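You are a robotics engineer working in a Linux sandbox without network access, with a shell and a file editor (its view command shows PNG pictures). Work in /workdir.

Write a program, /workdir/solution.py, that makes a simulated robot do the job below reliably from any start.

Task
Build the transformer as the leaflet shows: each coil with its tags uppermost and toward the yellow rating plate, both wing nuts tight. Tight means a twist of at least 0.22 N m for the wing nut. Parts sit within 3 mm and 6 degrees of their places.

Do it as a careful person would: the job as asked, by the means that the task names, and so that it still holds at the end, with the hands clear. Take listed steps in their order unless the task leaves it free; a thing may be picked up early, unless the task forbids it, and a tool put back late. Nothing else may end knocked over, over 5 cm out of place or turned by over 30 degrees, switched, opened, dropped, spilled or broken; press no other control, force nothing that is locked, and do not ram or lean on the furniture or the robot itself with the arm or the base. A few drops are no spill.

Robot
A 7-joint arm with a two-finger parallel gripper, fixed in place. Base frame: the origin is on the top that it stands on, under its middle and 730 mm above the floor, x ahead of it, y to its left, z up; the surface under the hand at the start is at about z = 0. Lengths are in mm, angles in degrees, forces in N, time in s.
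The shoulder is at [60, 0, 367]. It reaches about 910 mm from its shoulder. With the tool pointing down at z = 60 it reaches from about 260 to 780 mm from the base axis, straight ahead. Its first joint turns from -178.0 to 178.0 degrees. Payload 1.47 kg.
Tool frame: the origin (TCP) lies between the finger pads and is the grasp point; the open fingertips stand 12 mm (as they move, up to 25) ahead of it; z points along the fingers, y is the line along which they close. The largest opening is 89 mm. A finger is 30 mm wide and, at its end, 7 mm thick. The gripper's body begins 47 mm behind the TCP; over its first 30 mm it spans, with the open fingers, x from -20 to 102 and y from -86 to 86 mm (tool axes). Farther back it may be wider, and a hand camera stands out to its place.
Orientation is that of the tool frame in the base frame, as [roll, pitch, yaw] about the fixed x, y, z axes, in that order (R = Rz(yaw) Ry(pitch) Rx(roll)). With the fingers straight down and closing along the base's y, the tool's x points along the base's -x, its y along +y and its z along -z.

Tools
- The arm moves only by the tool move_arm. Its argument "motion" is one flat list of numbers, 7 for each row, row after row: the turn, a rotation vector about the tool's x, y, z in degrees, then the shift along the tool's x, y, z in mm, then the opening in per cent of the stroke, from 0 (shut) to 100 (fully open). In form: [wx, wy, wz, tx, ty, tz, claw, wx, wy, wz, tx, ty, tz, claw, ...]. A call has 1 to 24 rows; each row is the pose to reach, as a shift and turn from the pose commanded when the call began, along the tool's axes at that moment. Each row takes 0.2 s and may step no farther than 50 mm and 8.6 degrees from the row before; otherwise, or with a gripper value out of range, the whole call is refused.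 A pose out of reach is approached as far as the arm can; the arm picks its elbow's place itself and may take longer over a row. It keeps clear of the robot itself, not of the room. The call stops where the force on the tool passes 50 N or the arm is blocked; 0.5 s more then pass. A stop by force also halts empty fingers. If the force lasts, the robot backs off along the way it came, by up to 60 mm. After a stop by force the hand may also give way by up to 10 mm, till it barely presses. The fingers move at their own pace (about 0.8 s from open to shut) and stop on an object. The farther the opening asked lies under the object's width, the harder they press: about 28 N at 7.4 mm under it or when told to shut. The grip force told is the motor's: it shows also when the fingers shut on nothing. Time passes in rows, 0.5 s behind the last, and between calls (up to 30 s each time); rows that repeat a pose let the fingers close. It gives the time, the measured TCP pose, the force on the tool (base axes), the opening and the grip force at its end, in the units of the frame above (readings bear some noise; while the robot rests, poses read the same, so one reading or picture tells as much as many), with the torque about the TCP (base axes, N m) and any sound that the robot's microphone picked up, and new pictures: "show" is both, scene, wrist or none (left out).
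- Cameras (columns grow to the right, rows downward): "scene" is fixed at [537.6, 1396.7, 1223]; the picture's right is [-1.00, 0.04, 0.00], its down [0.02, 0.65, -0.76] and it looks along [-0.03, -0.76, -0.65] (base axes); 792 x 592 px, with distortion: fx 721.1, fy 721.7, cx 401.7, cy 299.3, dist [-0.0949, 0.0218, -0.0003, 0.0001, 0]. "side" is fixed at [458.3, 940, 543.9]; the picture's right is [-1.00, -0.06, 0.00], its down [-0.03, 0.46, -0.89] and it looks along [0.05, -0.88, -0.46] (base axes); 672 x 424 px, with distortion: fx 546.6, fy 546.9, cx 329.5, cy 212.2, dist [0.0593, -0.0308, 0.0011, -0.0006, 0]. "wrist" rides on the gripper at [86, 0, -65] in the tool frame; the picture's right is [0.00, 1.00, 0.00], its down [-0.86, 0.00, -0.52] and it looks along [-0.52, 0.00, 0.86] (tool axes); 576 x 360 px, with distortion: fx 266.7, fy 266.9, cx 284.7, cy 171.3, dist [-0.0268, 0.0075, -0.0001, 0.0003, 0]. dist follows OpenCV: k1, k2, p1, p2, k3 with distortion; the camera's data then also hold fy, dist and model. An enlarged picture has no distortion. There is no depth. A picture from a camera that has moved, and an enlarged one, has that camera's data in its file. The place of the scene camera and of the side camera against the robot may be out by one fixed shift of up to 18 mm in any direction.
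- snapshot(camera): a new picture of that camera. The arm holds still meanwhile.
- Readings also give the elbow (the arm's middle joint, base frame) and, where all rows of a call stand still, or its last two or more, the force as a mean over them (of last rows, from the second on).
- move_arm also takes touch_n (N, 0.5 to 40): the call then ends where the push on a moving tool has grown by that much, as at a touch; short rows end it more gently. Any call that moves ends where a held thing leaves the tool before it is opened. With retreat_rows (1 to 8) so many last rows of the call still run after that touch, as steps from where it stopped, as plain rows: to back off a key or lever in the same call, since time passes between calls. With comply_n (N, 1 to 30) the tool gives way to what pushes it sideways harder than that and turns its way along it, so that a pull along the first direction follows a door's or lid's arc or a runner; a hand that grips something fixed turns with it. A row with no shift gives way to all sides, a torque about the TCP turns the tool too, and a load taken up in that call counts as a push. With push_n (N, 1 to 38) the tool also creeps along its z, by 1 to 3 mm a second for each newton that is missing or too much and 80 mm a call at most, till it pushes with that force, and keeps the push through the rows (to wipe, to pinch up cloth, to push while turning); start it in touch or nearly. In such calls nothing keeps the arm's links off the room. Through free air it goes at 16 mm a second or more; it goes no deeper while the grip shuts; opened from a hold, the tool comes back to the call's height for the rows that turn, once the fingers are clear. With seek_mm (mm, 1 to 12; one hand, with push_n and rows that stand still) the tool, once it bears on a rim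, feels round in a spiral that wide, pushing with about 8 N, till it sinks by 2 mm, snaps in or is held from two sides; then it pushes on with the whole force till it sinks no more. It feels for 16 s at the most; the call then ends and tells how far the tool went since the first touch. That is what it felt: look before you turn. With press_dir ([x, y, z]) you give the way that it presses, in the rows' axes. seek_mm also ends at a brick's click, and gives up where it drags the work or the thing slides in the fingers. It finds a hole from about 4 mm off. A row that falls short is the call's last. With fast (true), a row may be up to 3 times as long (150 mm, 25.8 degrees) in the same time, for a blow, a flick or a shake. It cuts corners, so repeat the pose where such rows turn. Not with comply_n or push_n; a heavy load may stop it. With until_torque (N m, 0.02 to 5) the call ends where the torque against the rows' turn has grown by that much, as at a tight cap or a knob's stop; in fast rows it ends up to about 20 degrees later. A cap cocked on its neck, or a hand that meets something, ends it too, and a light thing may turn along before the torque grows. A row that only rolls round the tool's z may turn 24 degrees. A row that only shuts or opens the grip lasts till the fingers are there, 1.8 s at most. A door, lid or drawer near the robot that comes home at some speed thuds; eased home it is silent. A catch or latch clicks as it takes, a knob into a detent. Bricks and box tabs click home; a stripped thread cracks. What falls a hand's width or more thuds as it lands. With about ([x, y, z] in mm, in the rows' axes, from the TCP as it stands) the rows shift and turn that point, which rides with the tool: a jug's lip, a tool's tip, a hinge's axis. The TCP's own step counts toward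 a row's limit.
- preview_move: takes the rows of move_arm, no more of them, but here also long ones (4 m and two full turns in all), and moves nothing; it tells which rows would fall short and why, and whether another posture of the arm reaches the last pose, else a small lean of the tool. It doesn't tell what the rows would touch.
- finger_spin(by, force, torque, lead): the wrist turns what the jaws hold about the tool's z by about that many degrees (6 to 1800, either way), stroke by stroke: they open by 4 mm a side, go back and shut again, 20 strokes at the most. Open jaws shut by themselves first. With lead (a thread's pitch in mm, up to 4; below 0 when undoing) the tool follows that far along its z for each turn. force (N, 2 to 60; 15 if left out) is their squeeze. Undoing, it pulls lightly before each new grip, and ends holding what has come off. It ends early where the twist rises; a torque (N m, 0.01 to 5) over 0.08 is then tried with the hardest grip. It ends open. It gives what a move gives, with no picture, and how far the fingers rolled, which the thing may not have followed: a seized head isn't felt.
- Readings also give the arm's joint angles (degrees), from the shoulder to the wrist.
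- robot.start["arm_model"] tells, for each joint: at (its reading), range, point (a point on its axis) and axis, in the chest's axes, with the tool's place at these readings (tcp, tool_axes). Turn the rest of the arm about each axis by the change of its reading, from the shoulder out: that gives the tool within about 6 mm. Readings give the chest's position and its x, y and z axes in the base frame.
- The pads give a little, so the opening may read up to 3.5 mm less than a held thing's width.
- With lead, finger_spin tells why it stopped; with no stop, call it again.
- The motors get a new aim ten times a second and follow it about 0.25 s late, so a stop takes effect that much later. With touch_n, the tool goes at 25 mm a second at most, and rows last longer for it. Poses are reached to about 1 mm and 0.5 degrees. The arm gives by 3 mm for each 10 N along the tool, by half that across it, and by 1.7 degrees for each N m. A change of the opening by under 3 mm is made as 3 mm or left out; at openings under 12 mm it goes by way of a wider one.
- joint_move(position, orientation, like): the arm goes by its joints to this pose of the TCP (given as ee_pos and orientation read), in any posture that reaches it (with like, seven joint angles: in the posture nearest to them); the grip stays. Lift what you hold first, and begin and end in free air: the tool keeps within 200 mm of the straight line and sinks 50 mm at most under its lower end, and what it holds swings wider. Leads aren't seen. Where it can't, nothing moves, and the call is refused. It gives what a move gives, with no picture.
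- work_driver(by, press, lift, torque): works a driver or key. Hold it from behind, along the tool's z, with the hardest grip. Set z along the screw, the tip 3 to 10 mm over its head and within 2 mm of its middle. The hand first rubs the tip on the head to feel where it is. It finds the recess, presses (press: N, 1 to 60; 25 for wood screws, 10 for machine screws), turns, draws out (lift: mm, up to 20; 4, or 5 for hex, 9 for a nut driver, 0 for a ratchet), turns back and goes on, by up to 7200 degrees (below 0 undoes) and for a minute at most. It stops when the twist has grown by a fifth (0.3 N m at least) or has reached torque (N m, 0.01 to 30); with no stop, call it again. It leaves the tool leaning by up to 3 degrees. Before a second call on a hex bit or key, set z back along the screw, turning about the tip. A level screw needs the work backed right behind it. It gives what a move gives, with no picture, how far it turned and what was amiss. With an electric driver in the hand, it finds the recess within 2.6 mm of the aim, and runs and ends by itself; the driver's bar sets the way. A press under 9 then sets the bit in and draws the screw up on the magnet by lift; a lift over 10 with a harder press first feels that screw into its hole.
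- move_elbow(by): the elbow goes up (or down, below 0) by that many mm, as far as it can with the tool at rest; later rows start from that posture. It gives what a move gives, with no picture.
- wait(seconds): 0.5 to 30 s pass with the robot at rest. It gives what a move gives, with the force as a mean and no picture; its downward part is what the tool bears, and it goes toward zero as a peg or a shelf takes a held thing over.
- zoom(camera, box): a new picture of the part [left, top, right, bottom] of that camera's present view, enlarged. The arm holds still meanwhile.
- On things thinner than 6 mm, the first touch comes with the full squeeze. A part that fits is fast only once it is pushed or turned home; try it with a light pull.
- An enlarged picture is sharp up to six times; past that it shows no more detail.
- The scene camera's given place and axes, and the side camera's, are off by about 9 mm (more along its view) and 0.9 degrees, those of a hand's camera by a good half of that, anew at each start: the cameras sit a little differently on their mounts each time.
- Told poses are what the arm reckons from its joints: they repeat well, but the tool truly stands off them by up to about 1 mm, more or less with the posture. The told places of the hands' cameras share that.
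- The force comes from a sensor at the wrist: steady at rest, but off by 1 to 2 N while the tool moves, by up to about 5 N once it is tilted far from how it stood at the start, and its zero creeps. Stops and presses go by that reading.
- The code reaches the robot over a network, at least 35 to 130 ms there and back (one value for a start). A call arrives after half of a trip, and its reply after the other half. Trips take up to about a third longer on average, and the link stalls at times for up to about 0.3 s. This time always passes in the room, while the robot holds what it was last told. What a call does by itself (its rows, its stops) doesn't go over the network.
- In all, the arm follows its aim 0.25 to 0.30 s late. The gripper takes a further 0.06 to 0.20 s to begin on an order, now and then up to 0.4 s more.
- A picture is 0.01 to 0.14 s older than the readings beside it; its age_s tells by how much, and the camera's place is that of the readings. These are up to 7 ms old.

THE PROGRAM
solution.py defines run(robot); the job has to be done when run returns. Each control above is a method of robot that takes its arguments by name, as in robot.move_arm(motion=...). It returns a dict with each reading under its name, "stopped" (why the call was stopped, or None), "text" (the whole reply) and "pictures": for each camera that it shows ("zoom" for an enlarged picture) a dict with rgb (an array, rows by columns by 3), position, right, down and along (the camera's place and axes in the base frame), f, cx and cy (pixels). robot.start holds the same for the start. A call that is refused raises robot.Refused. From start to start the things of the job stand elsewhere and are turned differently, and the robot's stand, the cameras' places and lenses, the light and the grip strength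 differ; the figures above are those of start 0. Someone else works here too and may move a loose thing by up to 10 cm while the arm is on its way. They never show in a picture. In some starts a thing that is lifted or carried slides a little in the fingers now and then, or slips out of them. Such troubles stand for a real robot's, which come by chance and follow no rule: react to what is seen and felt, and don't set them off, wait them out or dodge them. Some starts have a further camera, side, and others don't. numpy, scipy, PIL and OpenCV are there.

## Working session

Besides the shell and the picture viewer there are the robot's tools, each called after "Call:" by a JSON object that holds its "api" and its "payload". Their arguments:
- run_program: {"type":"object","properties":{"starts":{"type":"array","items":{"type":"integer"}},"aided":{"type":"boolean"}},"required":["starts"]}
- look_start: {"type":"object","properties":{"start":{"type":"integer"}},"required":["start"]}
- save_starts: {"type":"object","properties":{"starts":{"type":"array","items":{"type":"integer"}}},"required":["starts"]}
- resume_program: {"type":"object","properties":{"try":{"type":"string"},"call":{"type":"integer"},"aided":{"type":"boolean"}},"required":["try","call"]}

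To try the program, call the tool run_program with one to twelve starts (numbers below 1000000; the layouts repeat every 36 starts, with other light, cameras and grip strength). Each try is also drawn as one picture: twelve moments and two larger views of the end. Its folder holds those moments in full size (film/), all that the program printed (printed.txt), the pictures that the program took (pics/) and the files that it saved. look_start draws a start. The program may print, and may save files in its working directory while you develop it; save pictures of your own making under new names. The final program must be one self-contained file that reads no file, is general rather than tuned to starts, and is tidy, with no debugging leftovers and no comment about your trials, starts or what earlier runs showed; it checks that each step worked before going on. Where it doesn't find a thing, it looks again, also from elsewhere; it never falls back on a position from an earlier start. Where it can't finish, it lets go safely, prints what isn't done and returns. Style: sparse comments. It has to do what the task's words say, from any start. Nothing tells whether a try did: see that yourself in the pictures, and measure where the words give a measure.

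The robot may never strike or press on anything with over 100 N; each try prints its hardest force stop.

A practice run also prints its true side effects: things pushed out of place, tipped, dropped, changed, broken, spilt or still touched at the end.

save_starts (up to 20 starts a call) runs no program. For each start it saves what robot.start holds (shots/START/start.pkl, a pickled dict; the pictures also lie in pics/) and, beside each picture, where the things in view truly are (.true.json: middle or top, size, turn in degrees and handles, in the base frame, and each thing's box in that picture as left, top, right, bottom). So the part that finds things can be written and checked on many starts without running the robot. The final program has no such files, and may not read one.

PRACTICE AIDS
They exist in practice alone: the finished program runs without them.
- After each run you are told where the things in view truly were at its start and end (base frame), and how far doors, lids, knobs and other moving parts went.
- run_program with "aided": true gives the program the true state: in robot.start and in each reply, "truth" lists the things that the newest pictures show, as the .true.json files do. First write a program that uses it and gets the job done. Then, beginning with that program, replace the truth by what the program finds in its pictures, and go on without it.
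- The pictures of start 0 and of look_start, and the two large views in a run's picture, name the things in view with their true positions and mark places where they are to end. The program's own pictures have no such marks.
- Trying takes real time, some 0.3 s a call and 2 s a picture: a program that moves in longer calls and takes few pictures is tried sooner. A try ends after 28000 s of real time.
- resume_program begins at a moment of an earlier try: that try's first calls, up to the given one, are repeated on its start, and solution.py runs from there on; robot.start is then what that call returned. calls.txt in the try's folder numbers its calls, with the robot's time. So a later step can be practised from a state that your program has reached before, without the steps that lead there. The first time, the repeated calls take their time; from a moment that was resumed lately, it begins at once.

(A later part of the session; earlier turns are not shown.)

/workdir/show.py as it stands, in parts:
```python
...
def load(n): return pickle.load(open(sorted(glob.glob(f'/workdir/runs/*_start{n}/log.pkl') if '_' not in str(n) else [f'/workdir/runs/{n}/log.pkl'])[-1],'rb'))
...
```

View /workdir/runs/032_start147/film.png

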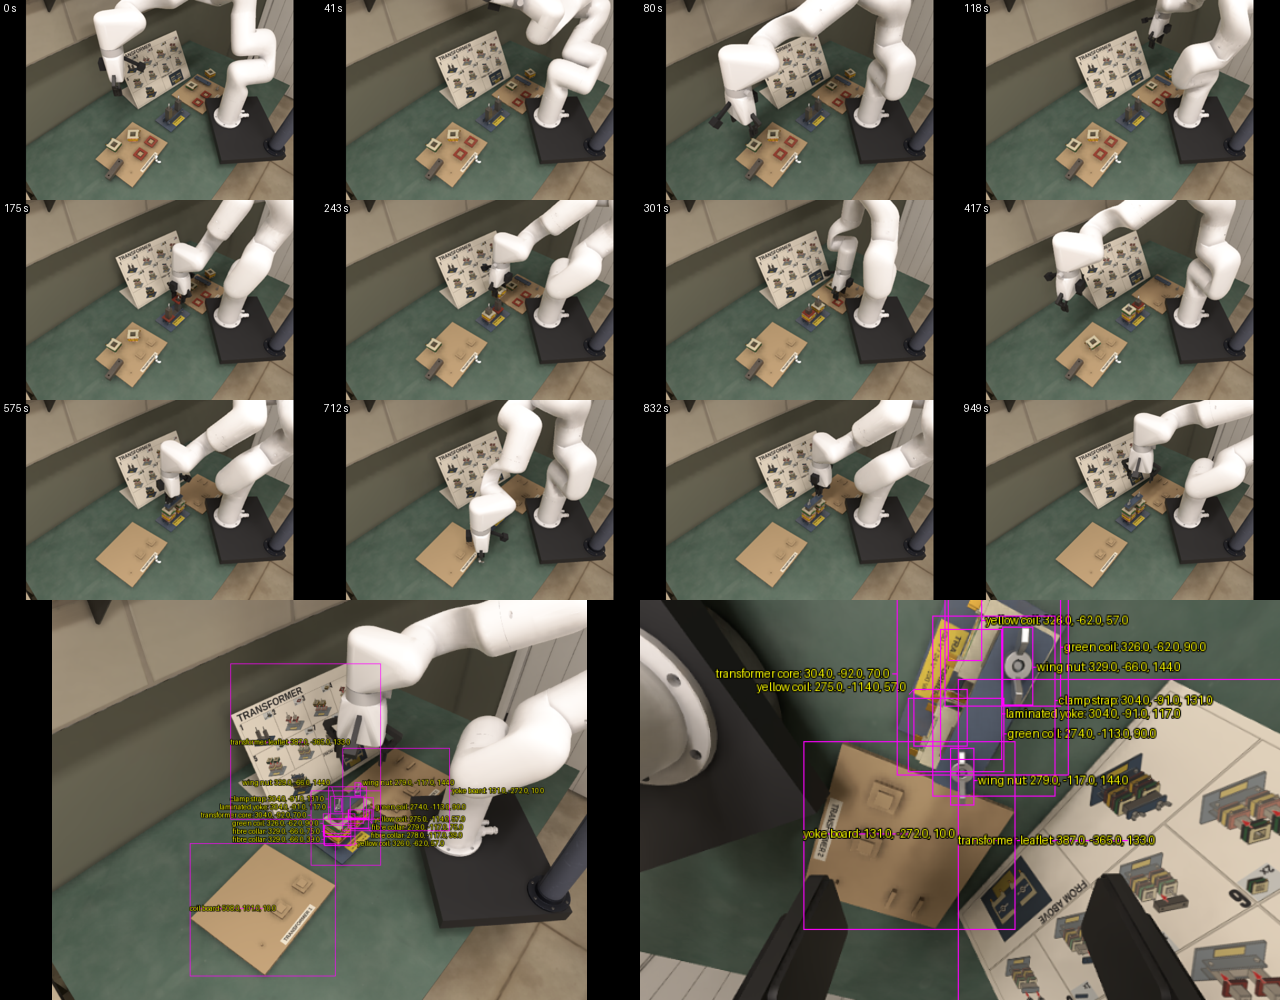

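```bash
cd /workdir && cp solution.py /tmp/final_v2.py && cp solution.py final_v2.txt && md5sum solution.py
```

```text
0c87684dba4a32e1ea8b3405cb57664a  solution.py
```

Call:
{"api": "run_program", "payload": {"starts": [146,153,158,162,167,173,177,188]}}

```text
start 146: the program ran to its end; ended at 908 s after 538 calls; force stops 0; side effects: none; picture: runs/033_start146/film.png
truly, at the start (base frame, mm): fibre collar middle [392.0, 53.0, 19.0], turned -135.0 degrees; fibre collar middle [449.0, 110.0, 19.0], turned -135.0 degrees; yellow coil middle [572.0, -18.0, 20.0], turned 97.0 degrees; green coil middle [567.0, 200.0, 19.0], turned -29.0 degrees; fibre collar middle [159.0, -180.0, 19.0], turned -135.0 degrees; fibre collar middle [103.0, -237.0, 19.0], turned -135.0 degrees; yellow coil middle [278.0, -301.0, 21.0], turned -127.0 degrees; green coil middle [173.0, -307.0, 21.0], turned -135.0 degrees; laminated yoke middle [643.0, 97.0, 21.0], turned 25.0 degrees; clamp strap middle [99.0, -361.0, 20.0], turned -45.0 degrees; wing nut middle [487.0, 139.0, 17.0], turned 122.0 degrees; wing nut middle [98.0, -446.0, 8.0], turned 150.0 degrees; yoke board middle [131.0, -272.0, 10.0], turned -135.0 degrees; transformer leaflet middle [463.0, -345.0, 133.0], turned -136.0 degrees; transformer core middle [304.0, -92.0, 70.0], turned -135.0 degrees
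truly, at the end (base frame, mm): fibre collar middle [329.0, -66.0, 39.0], turned -46.0 degrees; fibre collar middle [278.0, -117.0, 39.0], turned -136.0 degrees; yellow coil middle [326.0, -62.0, 57.0], turned -135.0 degrees; green coil middle [275.0, -113.0, 90.0], turned -135.0 degrees; fibre collar middle [329.0, -66.0, 75.0], turned -45.0 degrees; fibre collar middle [279.0, -117.0, 75.0], turned 45.0 degrees; yellow coil middle [275.0, -113.0, 57.0], turned -135.0 degrees; green coil middle [325.0, -63.0, 90.0], turned -135.0 degrees; laminated yoke middle [304.0, -92.0, 117.0], turned 45.0 degrees; clamp strap middle [304.0, -92.0, 131.0], turned -135.0 degrees; wing nut middle [329.0, -66.0, 144.0], turned -114.0 degrees; wing nut middle [278.0, -117.0, 144.0], turned -113.0 degrees; transformer core middle [304.0, -92.0, 70.0], turned -135.0 degrees; yoke board middle [131.0, -272.0, 10.0], turned -135.0 degrees; transformer leaflet middle [463.0, -345.0, 133.0], turned -136.0 degrees; coil board middle [484.0, 81.0, 10.0], turned -135.0 degrees
Trying the wing nut again: the part is not seen on its seat.

start 153: the program ran to its end; ended at 1063 s after 646 calls; force stops 0; side effects: none; picture: runs/033_start153/film.png
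truly, at the start (base frame, mm): fibre collar middle [401.0, 116.0, 19.0], turned -134.0 degrees; fibre collar middle [456.0, 174.0, 19.0], turned -134.0 degrees; yellow coil middle [461.0, 48.0, 24.0], turned -62.0 degrees; green coil middle [649.0, 199.0, 18.0], turned -95.0 degrees; fibre collar middle [159.0, -110.0, 19.0], turned -135.0 degrees; fibre collar middle [103.0, -166.0, 19.0], turned -135.0 degrees; yellow coil middle [229.0, -180.0, 24.0], turned -135.0 degrees; green coil middle [208.0, -266.0, 21.0], turned -160.0 degrees; laminated yoke middle [492.0, 312.0, 20.0], turned -178.0 degrees; clamp strap middle [99.0, -290.0, 20.0], turned -45.0 degrees; wing nut middle [514.0, 100.0, 17.0], turned 117.0 degrees; wing nut middle [63.0, -352.0, 8.0], turned 131.0 degrees; coil board middle [492.0, 146.0, 10.0], turned -134.0 degrees; transformer core middle [304.0, -21.0, 70.0], turned -135.0 degrees
truly, at the end (base frame, mm): fibre collar middle [329.0, 5.0, 39.0], turned -45.0 degrees; fibre collar middle [279.0, -47.0, 39.0], turned 45.0 degrees; yellow coil middle [325.0, 9.0, 57.0], turned -135.0 degrees; green coil middle [275.0, -43.0, 90.0], turned -135.0 degrees; fibre collar middle [278.0, -46.0, 75.0], turned -135.0 degrees; fibre collar middle [329.0, 5.0, 75.0], turned -44.0 degrees; yellow coil middle [274.0, -43.0, 57.0], turned -135.0 degrees; green coil middle [326.0, 8.0, 90.0], turned -135.0 degrees; laminated yoke middle [304.0, -20.0, 117.0], turned -135.0 degrees; clamp strap middle [304.0, -21.0, 131.0], turned -135.0 degrees; wing nut middle [329.0, 5.0, 144.0], turned 99.0 degrees; wing nut middle [279.0, -46.0, 144.0], turned -99.0 degrees; transformer core middle [304.0, -21.0, 70.0], turned -135.0 degrees; yoke board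 middle [131.0, -202.0, 10.0], turned -135.0 degrees; transformer leaflet middle [475.0, -256.0, 133.0], turned -139.0 degrees; coil board middle [492.0, 146.0, 10.0], turned -134.0 degrees
Trying the green coil again: the part is not seen between the fingers.
Trying the wing nut again: the part slipped out.

start 158: the program ran to its end; ended at 976 s after 584 calls; force stops 0; side effects: none; picture: runs/033_start158/film.png
truly, at the start (base frame, mm): fibre collar middle [444.0, 96.0, 19.0], turned -139.0 degrees; fibre collar middle [504.0, 148.0, 19.0], turned -139.0 degrees; yellow coil middle [556.0, 27.0, 24.0], turned -117.0 degrees; green coil middle [633.0, 104.0, 21.0], turned 48.0 degrees; fibre collar middle [192.0, -159.0, 19.0], turned -134.0 degrees; fibre collar middle [137.0, -216.0, 19.0], turned -134.0 degrees; yellow coil middle [252.0, -217.0, 24.0], turned 65.0 degrees; green coil middle [245.0, -327.0, 21.0], turned -26.0 degrees; laminated yoke middle [682.0, 192.0, 18.0], turned -157.0 degrees; clamp strap middle [136.0, -340.0, 20.0], turned -44.0 degrees; wing nut middle [529.0, 201.0, 17.0], turned -27.0 degrees; wing nut middle [35.0, -355.0, 8.0], turned 128.0 degrees; coil board middle [538.0, 117.0, 10.0], turned -139.0 degrees; transformer core middle [339.0, -57.0, 70.0], turned -135.0 degrees; transformer leaflet middle [595.0, -212.0, 133.0], turned -133.0 degrees
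truly, at the end (base frame, mm): fibre collar middle [314.0, -82.0, 39.0], turned -135.0 degrees; fibre collar middle [365.0, -31.0, 39.0], turned -47.0 degrees; yellow coil middle [361.0, -27.0, 57.0], turned -135.0 degrees; green coil middle [310.0, -78.0, 90.0], turned -135.0 degrees; fibre collar middle [365.0, -31.0, 75.0], turned 135.0 degrees; fibre collar middle [314.0, -81.0, 75.0], turned -45.0 degrees; yellow coil middle [310.0, -77.0, 57.0], turned -135.0 degrees; green coil middle [361.0, -27.0, 90.0], turned -135.0 degrees; laminated yoke middle [340.0, -56.0, 117.0], turned 45.0 degrees; clamp strap middle [340.0, -56.0, 131.0], turned 45.0 degrees; wing nut middle [314.0, -82.0, 144.0], turned -120.0 degrees; wing nut middle [365.0, -31.0, 144.0], turned -113.0 degrees; transformer core middle [339.0, -56.0, 70.0], turned -135.0 degrees; yoke board middle [166.0, -251.0, 10.0], turned -134.0 degrees; transformer leaflet middle [595.0, -212.0, 133.0], turned -133.0 degrees; coil board middle [538.0, 117.0, 10.0], turned -139.0 degrees
Trying the wing nut again: the part slipped out.
Trying the wing nut again: the part slipped out.

start 162: the program ran to its end; ended at 1127 s after 725 calls; force stops 0; side effects: none; picture: runs/033_start162/film.png
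truly, at the start (base frame, mm): fibre collar middle [515.0, -240.0, 19.0], turned 180.0 degrees; fibre collar middle [595.0, -240.0, 19.0], turned 180.0 degrees; yellow coil middle [526.0, -398.0, 24.0], turned 178.0 degrees; green coil middle [709.0, -234.0, 21.0], turned 149.0 degrees; fibre collar middle [185.0, -240.0, 19.0], turned 180.0 degrees; fibre collar middle [105.0, -240.0, 19.0], turned 180.0 degrees; yellow coil middle [185.0, -340.0, 24.0], turned 180.0 degrees; green coil middle [105.0, -340.0, 21.0], turned 180.0 degrees; laminated yoke middle [674.0, -398.0, 21.0], turned -102.0 degrees; clamp strap middle [15.0, -325.0, 20.0], turned -90.0 degrees; wing nut middle [733.0, -311.0, 10.0], turned -91.0 degrees; wing nut middle [-60.0, -311.0, 8.0], turned -142.0 degrees; transformer core middle [350.0, -280.0, 70.0], turned 180.0 degrees; coil board middle [600.0, -285.0, 10.0], turned -180.0 degrees; transformer leaflet middle [364.0, -561.0, 133.0], turned 176.0 degrees
truly, at the end (base frame, mm): fibre collar middle [314.0, -280.0, 39.0], turned 180.0 degrees; fibre collar middle [386.0, -280.0, 39.0], turned -91.0 degrees; yellow coil middle [314.0, -275.0, 57.0], turned -179.0 degrees; green coil middle [314.0, -275.0, 90.0], turned -180.0 degrees; fibre collar middle [386.0, -280.0, 75.0], turned -1.0 degrees; fibre collar middle [314.0, -280.0, 75.0], turned -89.0 degrees; yellow coil middle [386.0, -275.0, 57.0], turned 180.0 degrees; green coil middle [386.0, -275.0, 90.0], turned 180.0 degrees; laminated yoke middle [350.0, -280.0, 117.0], turned 180.0 degrees; clamp strap middle [350.0, -280.0, 131.0], turned -180.0 degrees; wing nut middle [314.0, -280.0, 144.0], turned -126.0 degrees; wing nut middle [386.0, -280.0, 144.0], turned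 -126.0 degrees; transformer core middle [350.0, -280.0, 70.0], turned 180.0 degrees; transformer leaflet middle [364.0, -561.0, 133.0], turned 176.0 degrees; yoke board middle [100.0, -285.0, 10.0], turned 180.0 degrees; coil board middle [598.0, -284.0, 10.0], turned 180.0 degrees
Trying the collar again: the part is not seen on its seat.
Trying the yoke again: the part slipped out.
Trying the yoke again: no way to the part.
Trying the yoke again: the part is not where it was.
Trying the yoke again: the part is not where it was.
Trying the yoke again: the part is not where it was.
Trying the yoke again: the part slipped out.
Trying the strap again: the part slipped out.

start 167: the program ran to its end; ended at 890 s after 524 calls; force stops 0; side effects: none; picture: runs/033_start167/film.png
truly, at the start (base frame, mm): fibre collar middle [463.0, 124.0, 19.0], turned -135.0 degrees; fibre collar middle [520.0, 180.0, 19.0], turned -135.0 degrees; yellow coil middle [588.0, 348.0, 20.0], turned 98.0 degrees; green coil middle [641.0, 67.0, 19.0], turned 27.0 degrees; fibre collar middle [230.0, -110.0, 19.0], turned -135.0 degrees; fibre collar middle [173.0, -166.0, 19.0], turned -135.0 degrees; yellow coil middle [300.0, -180.0, 24.0], turned -135.0 degrees; green coil middle [244.0, -236.0, 21.0], turned -135.0 degrees; laminated yoke middle [480.0, 227.0, 21.0], turned 57.0 degrees; clamp strap middle [170.0, -290.0, 20.0], turned -45.0 degrees; wing nut middle [535.0, 65.0, 17.0], turned 53.0 degrees; wing nut middle [96.0, -332.0, 8.0], turned 7.0 degrees; transformer leaflet middle [492.0, -299.0, 133.0], turned -133.0 degrees; transformer core middle [375.0, -21.0, 70.0], turned -135.0 degrees; yoke board middle [202.0, -201.0, 10.0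], turned -135.0 degrees
truly, at the end (base frame, mm): fibre collar middle [349.0, -46.0, 39.0], turned -135.0 degrees; fibre collar middle [400.0, 4.0, 39.0], turned -45.0 degrees; yellow coil middle [345.0, -42.0, 57.0], turned -135.0 degrees; green coil middle [345.0, -42.0, 90.0], turned -135.0 degrees; fibre collar middle [350.0, -46.0, 75.0], turned -45.0 degrees; fibre collar middle [400.0, 5.0, 75.0], turned -135.0 degrees; yellow coil middle [396.0, 8.0, 57.0], turned -134.0 degrees; green coil middle [397.0, 8.0, 90.0], turned -135.0 degrees; laminated yoke middle [375.0, -21.0, 117.0], turned 45.0 degrees; clamp strap middle [375.0, -21.0, 131.0], turned 45.0 degrees; wing nut middle [349.0, -46.0, 144.0], turned 70.0 degrees; wing nut middle [400.0, 4.0, 144.0], turned -114.0 degrees; transformer core middle [375.0, -21.0, 70.0], turned -135.0 degrees; yoke board middle [202.0, -201.0, 10.0], turned -135.0 degrees; transformer leaflet middle [492.0, -299.0, 133.0], turned -133.0 degrees; coil board middle [555.0, 152.0, 10.0], turned -135.0 degrees

start 173: the program ran to its end; ended at 948 s after 581 calls; force stops 0; side effects: none; picture: runs/033_start173/film.png
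truly, at the start (base frame, mm): fibre collar middle [392.0, 124.0, 19.0], turned -135.0 degrees; fibre collar middle [449.0, 180.0, 19.0], turned -135.0 degrees; yellow coil middle [572.0, 291.0, 20.0], turned -164.0 degrees; green coil middle [561.0, 102.0, 21.0], turned -30.0 degrees; fibre collar middle [159.0, -113.0, 19.0], turned -134.0 degrees; fibre collar middle [103.0, -170.0, 19.0], turned -134.0 degrees; yellow coil middle [230.0, -183.0, 24.0], turned -134.0 degrees; green coil middle [210.0, -304.0, 19.0], turned 171.0 degrees; laminated yoke middle [690.0, 182.0, 12.0], turned 99.0 degrees; clamp strap middle [101.0, -294.0, 20.0], turned -44.0 degrees; wing nut middle [482.0, 35.0, 17.0], turned 77.0 degrees; wing nut middle [56.0, -336.0, 7.0], turned 44.0 degrees; coil board middle [484.0, 152.0, 10.0], turned -135.0 degrees; transformer core middle [304.0, -21.0, 70.0], turned -135.0 degrees; transformer leaflet middle [509.0, -183.0, 133.0], turned -137.0 degrees
truly, at the end (base frame, mm): fibre collar middle [279.0, -46.0, 39.0], turned 45.0 degrees; fibre collar middle [329.0, 5.0, 39.0], turned -44.0 degrees; yellow coil middle [326.0, 9.0, 57.0], turned -136.0 degrees; green coil middle [325.0, 8.0, 90.0], turned -135.0 degrees; fibre collar middle [278.0, -46.0, 75.0], turned -135.0 degrees; fibre collar middle [329.0, 4.0, 75.0], turned -44.0 degrees; yellow coil middle [275.0, -43.0, 57.0], turned -135.0 degrees; green coil middle [275.0, -42.0, 90.0], turned -135.0 degrees; laminated yoke middle [304.0, -21.0, 117.0], turned -135.0 degrees; clamp strap middle [304.0, -21.0, 131.0], turned -135.0 degrees; wing nut middle [329.0, 5.0, 144.0], turned 94.0 degrees; wing nut middle [279.0, -46.0, 144.0], turned -144.0 degrees; transformer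 core middle [304.0, -21.0, 70.0], turned -135.0 degrees; transformer leaflet middle [509.0, -183.0, 133.0], turned -137.0 degrees; yoke board middle [132.0, -206.0, 10.0], turned -134.0 degrees; coil board middle [484.0, 152.0, 10.0], turned -135.0 degrees
Trying the collar again: the part is not where it was.

start 177: the program ran to its end; ended at 852 s after 529 calls; force stops 0; side effects: none; picture: runs/033_start177/film.png
truly, at the start (base frame, mm): fibre collar middle [463.0, 124.0, 19.0], turned -135.0 degrees; fibre collar middle [520.0, 180.0, 19.0], turned -135.0 degrees; yellow coil middle [463.0, 244.0, 20.0], turned 138.0 degrees; green coil middle [642.0, 314.0, 12.0], turned 97.0 degrees; fibre collar middle [230.0, -110.0, 19.0], turned -135.0 degrees; fibre collar middle [173.0, -166.0, 19.0], turned -135.0 degrees; yellow coil middle [300.0, -180.0, 24.0], turned -135.0 degrees; green coil middle [277.0, -259.0, 21.0], turned 122.0 degrees; laminated yoke middle [688.0, 223.0, 19.0], turned 23.0 degrees; clamp strap middle [170.0, -290.0, 20.0], turned -45.0 degrees; wing nut middle [667.0, 88.0, 8.0], turned 92.0 degrees; wing nut middle [160.0, -373.0, 8.0], turned -26.0 degrees; transformer leaflet middle [525.0, -222.0, 133.0], turned -135.0 degrees; transformer core middle [375.0, -21.0, 70.0], turned -135.0 degrees; yoke board middle [202.0, -202.0, 10.0], turned -135.0 degrees
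truly, at the end (base frame, mm): fibre collar middle [349.0, -46.0, 39.0], turned -135.0 degrees; fibre collar middle [400.0, 4.0, 39.0], turned -45.0 degrees; yellow coil middle [345.0, -43.0, 57.0], turned -136.0 degrees; green coil middle [346.0, -43.0, 90.0], turned -135.0 degrees; fibre collar middle [349.0, -47.0, 75.0], turned -46.0 degrees; fibre collar middle [400.0, 4.0, 75.0], turned -135.0 degrees; yellow coil middle [396.0, 8.0, 57.0], turned -135.0 degrees; green coil middle [396.0, 8.0, 90.0], turned -135.0 degrees; laminated yoke middle [375.0, -21.0, 117.0], turned 45.0 degrees; clamp strap middle [375.0, -21.0, 131.0], turned -135.0 degrees; wing nut middle [349.0, -46.0, 144.0], turned 61.0 degrees; wing nut middle [400.0, 4.0, 144.0], turned -114.0 degrees; transformer core middle [375.0, -21.0, 70.0], turned -135.0 degrees; transformer leaflet middle [525.0, -222.0, 133.0], turned -135.0 degrees; yoke board middle [202.0, -202.0, 10.0], turned -135.0 degrees; coil board middle [555.0, 152.0, 10.0], turned -135.0 degrees
Trying the wing nut again: the part is not seen on its seat.

start 188: the program ran to its end; ended at 932 s after 542 calls; force stops 0; side effects: none; picture: runs/033_start188/film.png
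truly, at the start (base frame, mm): fibre collar middle [463.0, 195.0, 19.0], turned -135.0 degrees; fibre collar middle [520.0, 251.0, 19.0], turned -135.0 degrees; yellow coil middle [672.0, 154.0, 20.0], turned -53.0 degrees; green coil middle [646.0, 239.0, 21.0], turned -133.0 degrees; fibre collar middle [230.0, -39.0, 19.0], turned -135.0 degrees; fibre collar middle [173.0, -95.0, 19.0], turned -135.0 degrees; yellow coil middle [300.0, -109.0, 24.0], turned -135.0 degrees; green coil middle [278.0, -197.0, 21.0], turned -56.0 degrees; laminated yoke middle [729.0, 297.0, 12.0], turned 136.0 degrees; clamp strap middle [170.0, -219.0, 20.0], turned -45.0 degrees; wing nut middle [441.0, 253.0, 17.0], turned 169.0 degrees; wing nut middle [137.0, -285.0, 8.0], turned -51.0 degrees; transformer leaflet middle [498.0, -239.0, 133.0], turned -134.0 degrees; yoke board middle [202.0, -131.0, 10.0], turned -135.0 degrees; transformer core middle [375.0, 50.0, 70.0], turned -135.0 degrees
truly, at the end (base frame, mm): fibre collar middle [350.0, 24.0, 39.0], turned -135.0 degrees; fibre collar middle [400.0, 75.0, 39.0], turned -45.0 degrees; yellow coil middle [345.0, 28.0, 57.0], turned -137.0 degrees; green coil middle [396.0, 79.0, 90.0], turned -135.0 degrees; fibre collar middle [400.0, 75.0, 75.0], turned -45.0 degrees; fibre collar middle [349.0, 25.0, 75.0], turned -135.0 degrees; yellow coil middle [396.0, 79.0, 57.0], turned -135.0 degrees; green coil middle [345.0, 28.0, 90.0], turned -136.0 degrees; laminated yoke middle [375.0, 49.0, 117.0], turned 45.0 degrees; clamp strap middle [375.0, 50.0, 131.0], turned 45.0 degrees; wing nut middle [349.0, 24.0, 144.0], turned -96.0 degrees; wing nut middle [400.0, 75.0, 144.0], turned -84.0 degrees; transformer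 core middle [375.0, 50.0, 70.0], turned -135.0 degrees; yoke board middle [202.0, -131.0, 10.0], turned -135.0 degrees; transformer leaflet middle [498.0, -239.0, 133.0], turned -134.0 degrees; coil board middle [555.0, 223.0, 10.0], turned -135.0 degrees
Trying the yellow coil again: the part has moved.
Trying the yellow coil again: the part is not where it was.
```

```bash
cd /workdir; md5sum solution.py
```

```text
0c87684dba4a32e1ea8b3405cb57664a  solution.py
```

Call:
{"api": "run_program", "payload": {"starts": [148,150,154,155,159,160,163,164]}}

```text
start 148: the program ran to its end; ended at 924 s after 588 calls; force stops 0; side effects: none; picture: runs/034_start148/film.png
truly, at the start (base frame, mm): fibre collar middle [428.0, 88.0, 19.0], turned -135.0 degrees; fibre collar middle [484.0, 145.0, 19.0], turned -135.0 degrees; yellow coil middle [545.0, -30.0, 22.0], turned 1.0 degrees; green coil middle [669.0, 227.0, 12.0], turned 149.0 degrees; fibre collar middle [173.0, -133.0, 19.0], turned -136.0 degrees; fibre collar middle [115.0, -188.0, 19.0], turned -136.0 degrees; yellow coil middle [241.0, -205.0, 24.0], turned -136.0 degrees; green coil middle [184.0, -260.0, 21.0], turned -136.0 degrees; laminated yoke middle [685.0, 103.0, 18.0], turned -104.0 degrees; clamp strap middle [109.0, -312.0, 20.0], turned -46.0 degrees; wing nut middle [533.0, 295.0, 8.0], turned -7.0 degrees; wing nut middle [67.0, -389.0, 8.0], turned -72.0 degrees; transformer leaflet middle [536.0, -285.0, 133.0], turned -136.0 degrees; transformer core middle [339.0, -57.0, 70.0], turned -135.0 degrees; coil board middle [520.0, 117.0, 10.0], turned -135.0 degrees
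truly, at the end (base frame, mm): fibre collar middle [365.0, -31.0, 39.0], turned -134.0 degrees; fibre collar middle [313.0, -82.0, 39.0], turned -135.0 degrees; yellow coil middle [310.0, -78.0, 57.0], turned -135.0 degrees; green coil middle [361.0, -27.0, 90.0], turned -135.0 degrees; fibre collar middle [365.0, -31.0, 75.0], turned -135.0 degrees; fibre collar middle [314.0, -82.0, 75.0], turned -45.0 degrees; yellow coil middle [360.0, -27.0, 57.0], turned -135.0 degrees; green coil middle [310.0, -77.0, 90.0], turned -135.0 degrees; laminated yoke middle [339.0, -56.0, 117.0], turned -135.0 degrees; clamp strap middle [339.0, -56.0, 131.0], turned -135.0 degrees; wing nut middle [314.0, -82.0, 144.0], turned -116.0 degrees; wing nut middle [365.0, -31.0, 144.0], turned -113.0 degrees; transformer core middle [339.0, -56.0, 70.0], turned -135.0 degrees; yoke board middle [142.0, -224.0, 10.0], turned -136.0 degrees; transformer leaflet middle [536.0, -285.0, 133.0], turned -136.0 degrees; coil board middle [520.0, 117.0, 10.0], turned -135.0 degrees
Trying the wing nut again: the part slipped out.

start 150: the program ran to its end; ended at 896 s after 548 calls; force stops 0; side effects: none; picture: runs/034_start150/film.png
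truly, at the start (base frame, mm): fibre collar middle [463.0, 124.0, 19.0], turned -135.0 degrees; fibre collar middle [520.0, 180.0, 19.0], turned -135.0 degrees; yellow coil middle [596.0, 88.0, 24.0], turned -37.0 degrees; green coil middle [598.0, 343.0, 12.0], turned -44.0 degrees; fibre collar middle [230.0, -110.0, 19.0], turned -135.0 degrees; fibre collar middle [173.0, -166.0, 19.0], turned -135.0 degrees; yellow coil middle [335.0, -209.0, 24.0], turned -157.0 degrees; green coil middle [244.0, -236.0, 21.0], turned -135.0 degrees; laminated yoke middle [636.0, 191.0, 21.0], turned -45.0 degrees; clamp strap middle [170.0, -290.0, 20.0], turned -45.0 degrees; wing nut middle [590.0, 169.0, 17.0], turned 67.0 degrees; wing nut middle [111.0, -356.0, 8.0], turned 14.0 degrees; yoke board middle [202.0, -201.0, 10.0], turned -135.0 degrees; transformer leaflet middle [575.0, -215.0, 133.0], turned -138.0 degrees; transformer core middle [375.0, -21.0, 70.0], turned -135.0 degrees
truly, at the end (base frame, mm): fibre collar middle [400.0, 5.0, 39.0], turned -45.0 degrees; fibre collar middle [349.0, -47.0, 39.0], turned -134.0 degrees; yellow coil middle [396.0, 8.0, 57.0], turned -135.0 degrees; green coil middle [396.0, 8.0, 90.0], turned -135.0 degrees; fibre collar middle [349.0, -46.0, 75.0], turned -45.0 degrees; fibre collar middle [400.0, 5.0, 75.0], turned 45.0 degrees; yellow coil middle [345.0, -42.0, 57.0], turned -135.0 degrees; green coil middle [346.0, -43.0, 90.0], turned -135.0 degrees; laminated yoke middle [375.0, -21.0, 117.0], turned 45.0 degrees; clamp strap middle [375.0, -21.0, 131.0], turned -135.0 degrees; wing nut middle [349.0, -47.0, 144.0], turned 60.0 degrees; wing nut middle [400.0, 4.0, 144.0], turned 94.0 degrees; transformer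 core middle [375.0, -21.0, 70.0], turned -135.0 degrees; transformer leaflet middle [575.0, -215.0, 133.0], turned -138.0 degrees; yoke board middle [202.0, -201.0, 10.0], turned -135.0 degrees; coil board middle [555.0, 152.0, 10.0], turned -135.0 degrees

start 154: the program ran to its end; ended at 1065 s after 655 calls; force stops 0; side effects: none; picture: runs/034_start154/film.png
truly, at the start (base frame, mm): fibre collar middle [498.0, 159.0, 19.0], turned -135.0 degrees; fibre collar middle [555.0, 216.0, 19.0], turned -135.0 degrees; yellow coil middle [569.0, 89.0, 24.0], turned -135.0 degrees; green coil middle [702.0, 321.0, 12.0], turned -9.0 degrees; fibre collar middle [265.0, -74.0, 19.0], turned -135.0 degrees; fibre collar middle [209.0, -131.0, 19.0], turned -135.0 degrees; yellow coil middle [185.0, -329.0, 21.0], turned -169.0 degrees; green coil middle [315.0, -258.0, 18.0], turned 36.0 degrees; laminated yoke middle [755.0, 168.0, 18.0], turned -174.0 degrees; clamp strap middle [205.0, -255.0, 20.0], turned -45.0 degrees; wing nut middle [630.0, 173.0, 17.0], turned 89.0 degrees; wing nut middle [117.0, -283.0, 8.0], turned 91.0 degrees; yoke board middle [237.0, -166.0, 10.0], turned -135.0 degrees; transformer leaflet middle [635.0, -158.0, 133.0], turned -137.0 degrees; transformer core middle [410.0, 14.0, 70.0], turned -135.0 degrees
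truly, at the end (base frame, mm): fibre collar middle [384.0, -11.0, 39.0], turned -135.0 degrees; fibre collar middle [435.0, 40.0, 39.0], turned -44.0 degrees; yellow coil middle [431.0, 44.0, 57.0], turned -134.0 degrees; green coil middle [381.0, -7.0, 90.0], turned -135.0 degrees; fibre collar middle [385.0, -11.0, 75.0], turned -45.0 degrees; fibre collar middle [435.0, 40.0, 75.0], turned -44.0 degrees; yellow coil middle [381.0, -7.0, 57.0], turned -135.0 degrees; green coil middle [431.0, 44.0, 90.0], turned -135.0 degrees; laminated yoke middle [410.0, 15.0, 117.0], turned -135.0 degrees; clamp strap middle [411.0, 15.0, 131.0], turned 45.0 degrees; wing nut middle [436.0, 40.0, 144.0], turned -81.0 degrees; wing nut middle [385.0, -11.0, 144.0], turned 68.0 degrees; transformer core middle [410.0, 14.0, 70.0], turned -135.0 degrees; yoke board middle [237.0, -166.0, 10.0], turned -135.0 degrees; transformer leaflet middle [635.0, -158.0, 133.0], turned -137.0 degrees; coil board middle [590.0, 188.0, 10.0], turned -135.0 degrees
Trying the collar again: the part is not seen on its seat.
Trying the yoke again: the part slipped out.
Trying the yoke again: the part is not where it was.
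Trying the yoke again: the part is not where it was.
Trying the yoke again: the part is not where it was.
Trying the yoke again: the part is not where it was.
Trying the yoke again: the part is not where it was.
Trying the yoke again: the part slipped out.

start 155: the program ran to its end; ended at 786 s after 496 calls; force stops 0; side effects: none; picture: runs/034_start155/film.png
truly, at the start (base frame, mm): fibre collar middle [463.0, 124.0, 19.0], turned -135.0 degrees; fibre collar middle [520.0, 180.0, 19.0], turned -135.0 degrees; yellow coil middle [717.0, 205.0, 20.0], turned 85.0 degrees; green coil middle [590.0, 110.0, 21.0], turned -135.0 degrees; fibre collar middle [239.0, -118.0, 19.0], turned -142.0 degrees; fibre collar middle [176.0, -167.0, 19.0], turned -142.0 degrees; yellow coil middle [301.0, -196.0, 24.0], turned -142.0 degrees; green coil middle [237.0, -245.0, 21.0], turned -142.0 degrees; laminated yoke middle [645.0, 153.0, 21.0], turned -45.0 degrees; clamp strap middle [158.0, -289.0, 20.0], turned -52.0 degrees; wing nut middle [582.0, 354.0, 8.0], turned 101.0 degrees; wing nut middle [93.0, -206.0, 20.0], turned -142.0 degrees; coil board middle [555.0, 152.0, 10.0], turned -135.0 degrees
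truly, at the end (base frame, mm): fibre collar middle [350.0, -47.0, 39.0], turned -135.0 degrees; fibre collar middle [400.0, 5.0, 39.0], turned -44.0 degrees; yellow coil middle [345.0, -42.0, 57.0], turned -134.0 degrees; green coil middle [397.0, 9.0, 90.0], turned -135.0 degrees; fibre collar middle [349.0, -46.0, 75.0], turned -134.0 degrees; fibre collar middle [400.0, 4.0, 75.0], turned -45.0 degrees; yellow coil middle [396.0, 8.0, 57.0], turned -135.0 degrees; green coil middle [346.0, -42.0, 90.0], turned -135.0 degrees; laminated yoke middle [375.0, -20.0, 117.0], turned 45.0 degrees; clamp strap middle [375.0, -20.0, 131.0], turned -135.0 degrees; wing nut middle [349.0, -46.0, 144.0], turned -112.0 degrees; wing nut middle [400.0, 5.0, 144.0], turned -115.0 degrees; transformer core middle [375.0, -21.0, 70.0], turned -135.0 degrees; transformer leaflet middle [531.0, -245.0, 133.0], turned -136.0 degrees; yoke board middle [200.0, -205.0, 10.0], turned -142.0 degrees; coil board middle [555.0, 152.0, 10.0], turned -135.0 degrees
Trying the wing nut again: the part is not seen on its seat.

start 159: the program ran to its end; ended at 853 s after 524 calls; force stops 0; side effects: none; picture: runs/034_start159/film.png
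truly, at the start (base frame, mm): fibre collar middle [472.0, 198.0, 19.0], turned -136.0 degrees; fibre collar middle [529.0, 254.0, 19.0], turned -136.0 degrees; yellow coil middle [647.0, 303.0, 24.0], turned -28.0 degrees; green coil middle [419.0, 263.0, 18.0], turned -173.0 degrees; fibre collar middle [230.0, -39.0, 19.0], turned -135.0 degrees; fibre collar middle [173.0, -95.0, 19.0], turned -135.0 degrees; yellow coil middle [292.0, -109.0, 24.0], turned 136.0 degrees; green coil middle [342.0, -177.0, 17.0], turned 128.0 degrees; laminated yoke middle [562.0, 408.0, 12.0], turned -164.0 degrees; clamp strap middle [170.0, -219.0, 20.0], turned -45.0 degrees; wing nut middle [612.0, 357.0, 17.0], turned -157.0 degrees; wing nut middle [118.0, -267.0, 8.0], turned -4.0 degrees; transformer leaflet middle [587.0, -134.0, 133.0], turned -135.0 degrees; transformer core middle [375.0, 49.0, 70.0], turned -135.0 degrees; yoke board middle [202.0, -131.0, 10.0], turned -135.0 degrees
truly, at the end (base frame, mm): fibre collar middle [350.0, 24.0, 39.0], turned -135.0 degrees; fibre collar middle [400.0, 74.0, 39.0], turned -45.0 degrees; yellow coil middle [396.0, 79.0, 57.0], turned -135.0 degrees; green coil middle [397.0, 79.0, 90.0], turned -135.0 degrees; fibre collar middle [401.0, 75.0, 75.0], turned -45.0 degrees; fibre collar middle [350.0, 24.0, 75.0], turned -45.0 degrees; yellow coil middle [345.0, 28.0, 57.0], turned -135.0 degrees; green coil middle [346.0, 28.0, 90.0], turned -135.0 degrees; laminated yoke middle [375.0, 49.0, 117.0], turned -135.0 degrees; clamp strap middle [375.0, 49.0, 131.0], turned 45.0 degrees; wing nut middle [400.0, 75.0, 144.0], turned 100.0 degrees; wing nut middle [349.0, 24.0, 144.0], turned -87.0 degrees; transformer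 core middle [375.0, 49.0, 70.0], turned -135.0 degrees; transformer leaflet middle [587.0, -134.0, 133.0], turned -135.0 degrees; yoke board middle [202.0, -131.0, 10.0], turned -135.0 degrees; coil board middle [564.0, 225.0, 10.0], turned -136.0 degrees

start 160: the program ran to its end; ended at 986 s after 628 calls; force stops 0; side effects: none; picture: runs/034_start160/film.png
truly, at the start (base frame, mm): fibre collar middle [524.0, -251.0, 19.0], turned -179.0 degrees; fibre collar middle [604.0, -251.0, 19.0], turned -179.0 degrees; yellow coil middle [642.0, -176.0, 22.0], turned 0.0 degrees; green coil middle [629.0, -421.0, 18.0], turned -40.0 degrees; fibre collar middle [185.0, -240.0, 19.0], turned -180.0 degrees; fibre collar middle [105.0, -240.0, 19.0], turned -180.0 degrees; yellow coil middle [185.0, -412.0, 21.0], turned -65.0 degrees; green coil middle [-74.0, -382.0, 12.0], turned -14.0 degrees; laminated yoke middle [520.0, -389.0, 21.0], turned -164.0 degrees; clamp strap middle [15.0, -325.0, 20.0], turned -90.0 degrees; wing nut middle [742.0, -173.0, 8.0], turned 152.0 degrees; wing nut middle [98.0, -370.0, 17.0], turned -142.0 degrees; yoke board middle [100.0, -285.0, 10.0], turned -180.0 degrees; transformer leaflet middle [320.0, -564.0, 133.0], turned -180.0 degrees; transformer core middle [350.0, -280.0, 70.0], turned -180.0 degrees
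truly, at the end (base frame, mm): fibre collar middle [386.0, -280.0, 75.0], turned 90.0 degrees; fibre collar middle [386.0, -280.0, 39.0], turned -90.0 degrees; yellow coil middle [386.0, -274.0, 57.0], turned 180.0 degrees; green coil middle [314.0, -274.0, 90.0], turned 179.0 degrees; fibre collar middle [314.0, -280.0, 39.0], turned -180.0 degrees; fibre collar middle [314.0, -280.0, 75.0], turned 179.0 degrees; yellow coil middle [314.0, -275.0, 57.0], turned 179.0 degrees; green coil middle [386.0, -275.0, 90.0], turned 180.0 degrees; laminated yoke middle [351.0, -280.0, 117.0], turned 0.0 degrees; clamp strap middle [351.0, -280.0, 131.0], turned -180.0 degrees; wing nut middle [314.0, -280.0, 144.0], turned -132.0 degrees; wing nut middle [386.0, -280.0, 144.0], turned 53.0 degrees; transformer core middle [350.0, -280.0, 70.0], turned -180.0 degrees; transformer leaflet middle [320.0, -564.0, 133.0], turned -180.0 degrees; yoke board middle [100.0, -285.0, 10.0], turned -180.0 degrees; coil board middle [609.0, -296.0, 10.0], turned -179.0 degrees
Trying the yellow coil again: the part is not where it was.
Trying the yellow coil again: the part slipped out.
Trying the green coil again: something is in the way of the fingers.
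Trying the wing nut again: the part slipped out.

start 163: the program ran to its end; ended at 888 s after 545 calls; force stops 0; side effects: none; picture: runs/034_start163/film.png
truly, at the start (base frame, mm): fibre collar middle [475.0, 202.0, 19.0], turned -138.0 degrees; fibre collar middle [535.0, 255.0, 19.0], turned -138.0 degrees; yellow coil middle [576.0, 91.0, 24.0], turned 91.0 degrees; green coil middle [620.0, 277.0, 21.0], turned 13.0 degrees; fibre collar middle [230.0, -39.0, 19.0], turned -135.0 degrees; fibre collar middle [173.0, -95.0, 19.0], turned -135.0 degrees; yellow coil middle [300.0, -109.0, 24.0], turned -135.0 degrees; green coil middle [82.0, -273.0, 12.0], turned -41.0 degrees; laminated yoke middle [743.0, 239.0, 19.0], turned 157.0 degrees; clamp strap middle [170.0, -219.0, 20.0], turned -45.0 degrees; wing nut middle [546.0, 341.0, 16.0], turned 66.0 degrees; wing nut middle [267.0, -166.0, 17.0], turned 25.0 degrees; transformer core middle [375.0, 49.0, 70.0], turned -135.0 degrees; coil board middle [569.0, 225.0, 10.0], turned -138.0 degrees
truly, at the end (base frame, mm): fibre collar middle [349.0, 24.0, 39.0], turned -135.0 degrees; fibre collar middle [400.0, 75.0, 39.0], turned -45.0 degrees; yellow coil middle [396.0, 78.0, 57.0], turned -135.0 degrees; green coil middle [345.0, 28.0, 90.0], turned -135.0 degrees; fibre collar middle [400.0, 75.0, 75.0], turned -135.0 degrees; fibre collar middle [349.0, 24.0, 75.0], turned -45.0 degrees; yellow coil middle [345.0, 28.0, 57.0], turned -133.0 degrees; green coil middle [396.0, 79.0, 90.0], turned -135.0 degrees; laminated yoke middle [375.0, 50.0, 117.0], turned 45.0 degrees; clamp strap middle [375.0, 50.0, 131.0], turned 45.0 degrees; wing nut middle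 [349.0, 24.0, 144.0], turned -87.0 degrees; wing nut middle [400.0, 75.0, 144.0], turned -84.0 degrees; transformer core middle [375.0, 49.0, 70.0], turned -135.0 degrees; yoke board middle [202.0, -131.0, 10.0], turned -135.0 degrees; transformer leaflet middle [575.0, -161.0, 133.0], turned -136.0 degrees; coil board middle [569.0, 225.0, 10.0], turned -138.0 degrees

start 164: the program ran to its end; ended at 919 s after 574 calls; force stops 0; side effects: none; picture: runs/034_start164/film.png
truly, at the start (base frame, mm): fibre collar middle [459.0, 123.0, 19.0], turned -144.0 degrees; fibre collar middle [524.0, 170.0, 19.0], turned -144.0 degrees; yellow coil middle [686.0, 106.0, 24.0], turned -42.0 degrees; green coil middle [615.0, 35.0, 19.0], turned 64.0 degrees; fibre collar middle [194.0, -145.0, 19.0], turned -135.0 degrees; fibre collar middle [138.0, -201.0, 19.0], turned -135.0 degrees; yellow coil middle [265.0, -215.0, 24.0], turned -135.0 degrees; green coil middle [1.0, -313.0, 12.0], turned 115.0 degrees; laminated yoke middle [652.0, 177.0, 21.0], turned 47.0 degrees; clamp strap middle [134.0, -325.0, 20.0], turned -45.0 degrees; wing nut middle [451.0, 178.0, 17.0], turned 45.0 degrees; wing nut middle [258.0, -311.0, 8.0], turned -93.0 degrees; transformer leaflet middle [489.0, -306.0, 133.0], turned -132.0 degrees; transformer core middle [339.0, -57.0, 70.0], turned -135.0 degrees
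truly, at the end (base frame, mm): fibre collar middle [365.0, -31.0, 39.0], turned -44.0 degrees; fibre collar middle [315.0, -82.0, 39.0], turned -135.0 degrees; yellow coil middle [361.0, -27.0, 57.0], turned -134.0 degrees; green coil middle [361.0, -27.0, 90.0], turned -135.0 degrees; fibre collar middle [365.0, -31.0, 75.0], turned -135.0 degrees; fibre collar middle [314.0, -82.0, 75.0], turned -46.0 degrees; yellow coil middle [311.0, -78.0, 57.0], turned -136.0 degrees; green coil middle [310.0, -78.0, 90.0], turned -135.0 degrees; laminated yoke middle [339.0, -57.0, 117.0], turned 45.0 degrees; clamp strap middle [339.0, -57.0, 131.0], turned -135.0 degrees; wing nut middle [365.0, -31.0, 144.0], turned 71.0 degrees; wing nut middle [314.0, -82.0, 144.0], turned -116.0 degrees; transformer core middle [340.0, -56.0, 70.0], turned -135.0 degrees; transformer leaflet middle [489.0, -306.0, 133.0], turned -132.0 degrees; yoke board middle [166.0, -237.0, 10.0], turned -135.0 degrees; coil board middle [554.0, 137.0, 10.0], turned -144.0 degrees
Trying the green coil again: the part slipped out.
```

```bash
cd /workdir; md5sum solution.py final_v2.txt runs/03[234]_*/solution.py | awk '{print $1}' | sort | uniq -c; grep -c 'slipped out' runs/03[234]_*/printed.txt | grep -v ':0'; grep -l 'Not finished' runs/03[234]_*/printed.txt; ls runs/034_start154/pics | wc -l; ls runs/034_start154/pics | sed -n '1,4p'; ls runs/034_start154/film; sed -n 300,312p runs/034_start154/calls.txt
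```

```text
     26 0c87684dba4a32e1ea8b3405cb57664a
runs/032_start147/printed.txt:2
runs/033_start153/printed.txt:1
runs/033_start158/printed.txt:2
runs/033_start162/printed.txt:3
runs/034_start148/printed.txt:1
runs/034_start154/printed.txt:2
runs/034_start160/printed.txt:2
runs/034_start164/printed.txt:1
444
000_scene.json
000_scene.png
000_side.json
000_side.png
00_0s.png
01_39s.png
02_75s.png
03_136s.png
04_192s.png
05_268s.png
06_371s.png
07_509s.png
08_661s.png
09_821s.png
10_960s.png
11_1065s.png
300 434.8 s joint_move
301 436.0 s joint_move
302 436.1 s zoom
303 438.2 s move_arm
304 440.3 s joint_move
305 443.2 s joint_move
306 443.3 s zoom
307 443.5 s zoom
308 446.9 s move_arm
309 449.1 s joint_move
310 450.7 s joint_move
311 451.7 s joint_move
312 451.8 s zoom
```

View /workdir/runs/034_start154/film.png

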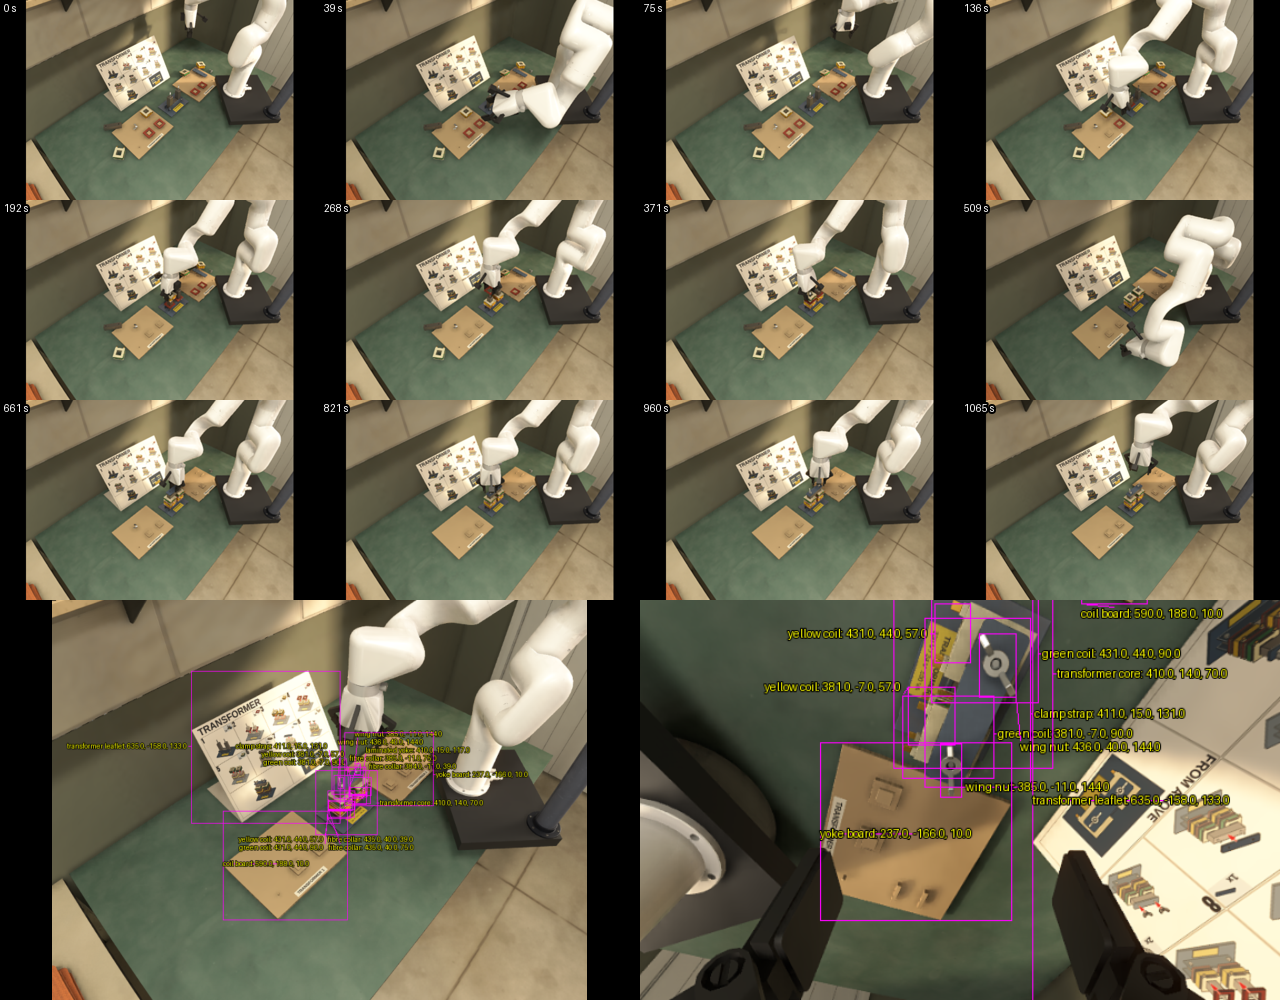

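```bash
cd /workdir && ls runs/034_start154/pics | sed -n '200,206p'; python - <<'EOF'
import glob,cv2,numpy as np,json,re
d='/workdir/runs/034_start154/'
calls=[l.split() for l in open(d+'calls.txt')]
z=[(int(c[0]),float(c[1])) for c in calls if c[-1]=='zoom']
fs=sorted(f for f in glob.glob(d+'pics/*zoom*.png'))
print(len(z),len(fs))
sel=[(f,c) for f,c in zip(fs,z) if 405<c[1]<560]
print(len(sel))
ims=[]
for f,c in sel[:48]:
    im=cv2.resize(cv2.imread(f),(240,150)); j=json.load(open(f[:-4]+'.json'))
    cv2.putText(im,f'{c[0]} {c[1]:.0f}s',(3,14),0,0.45,(0,255,255),1); ims.append(im)
while len(ims)%6: ims.append(np.zeros_like(ims[0]))
cv2.imwrite('/workdir/v/y154.png',np.vstack([np.hstack(ims[i:i+6]) for i in range(0,len(ims),6)]))
EOF
```

```text
247_zoom.png
255_zoom.json
255_zoom.png
256_zoom.json
256_zoom.png
259_zoom.json
259_zoom.png
219 219
32
```

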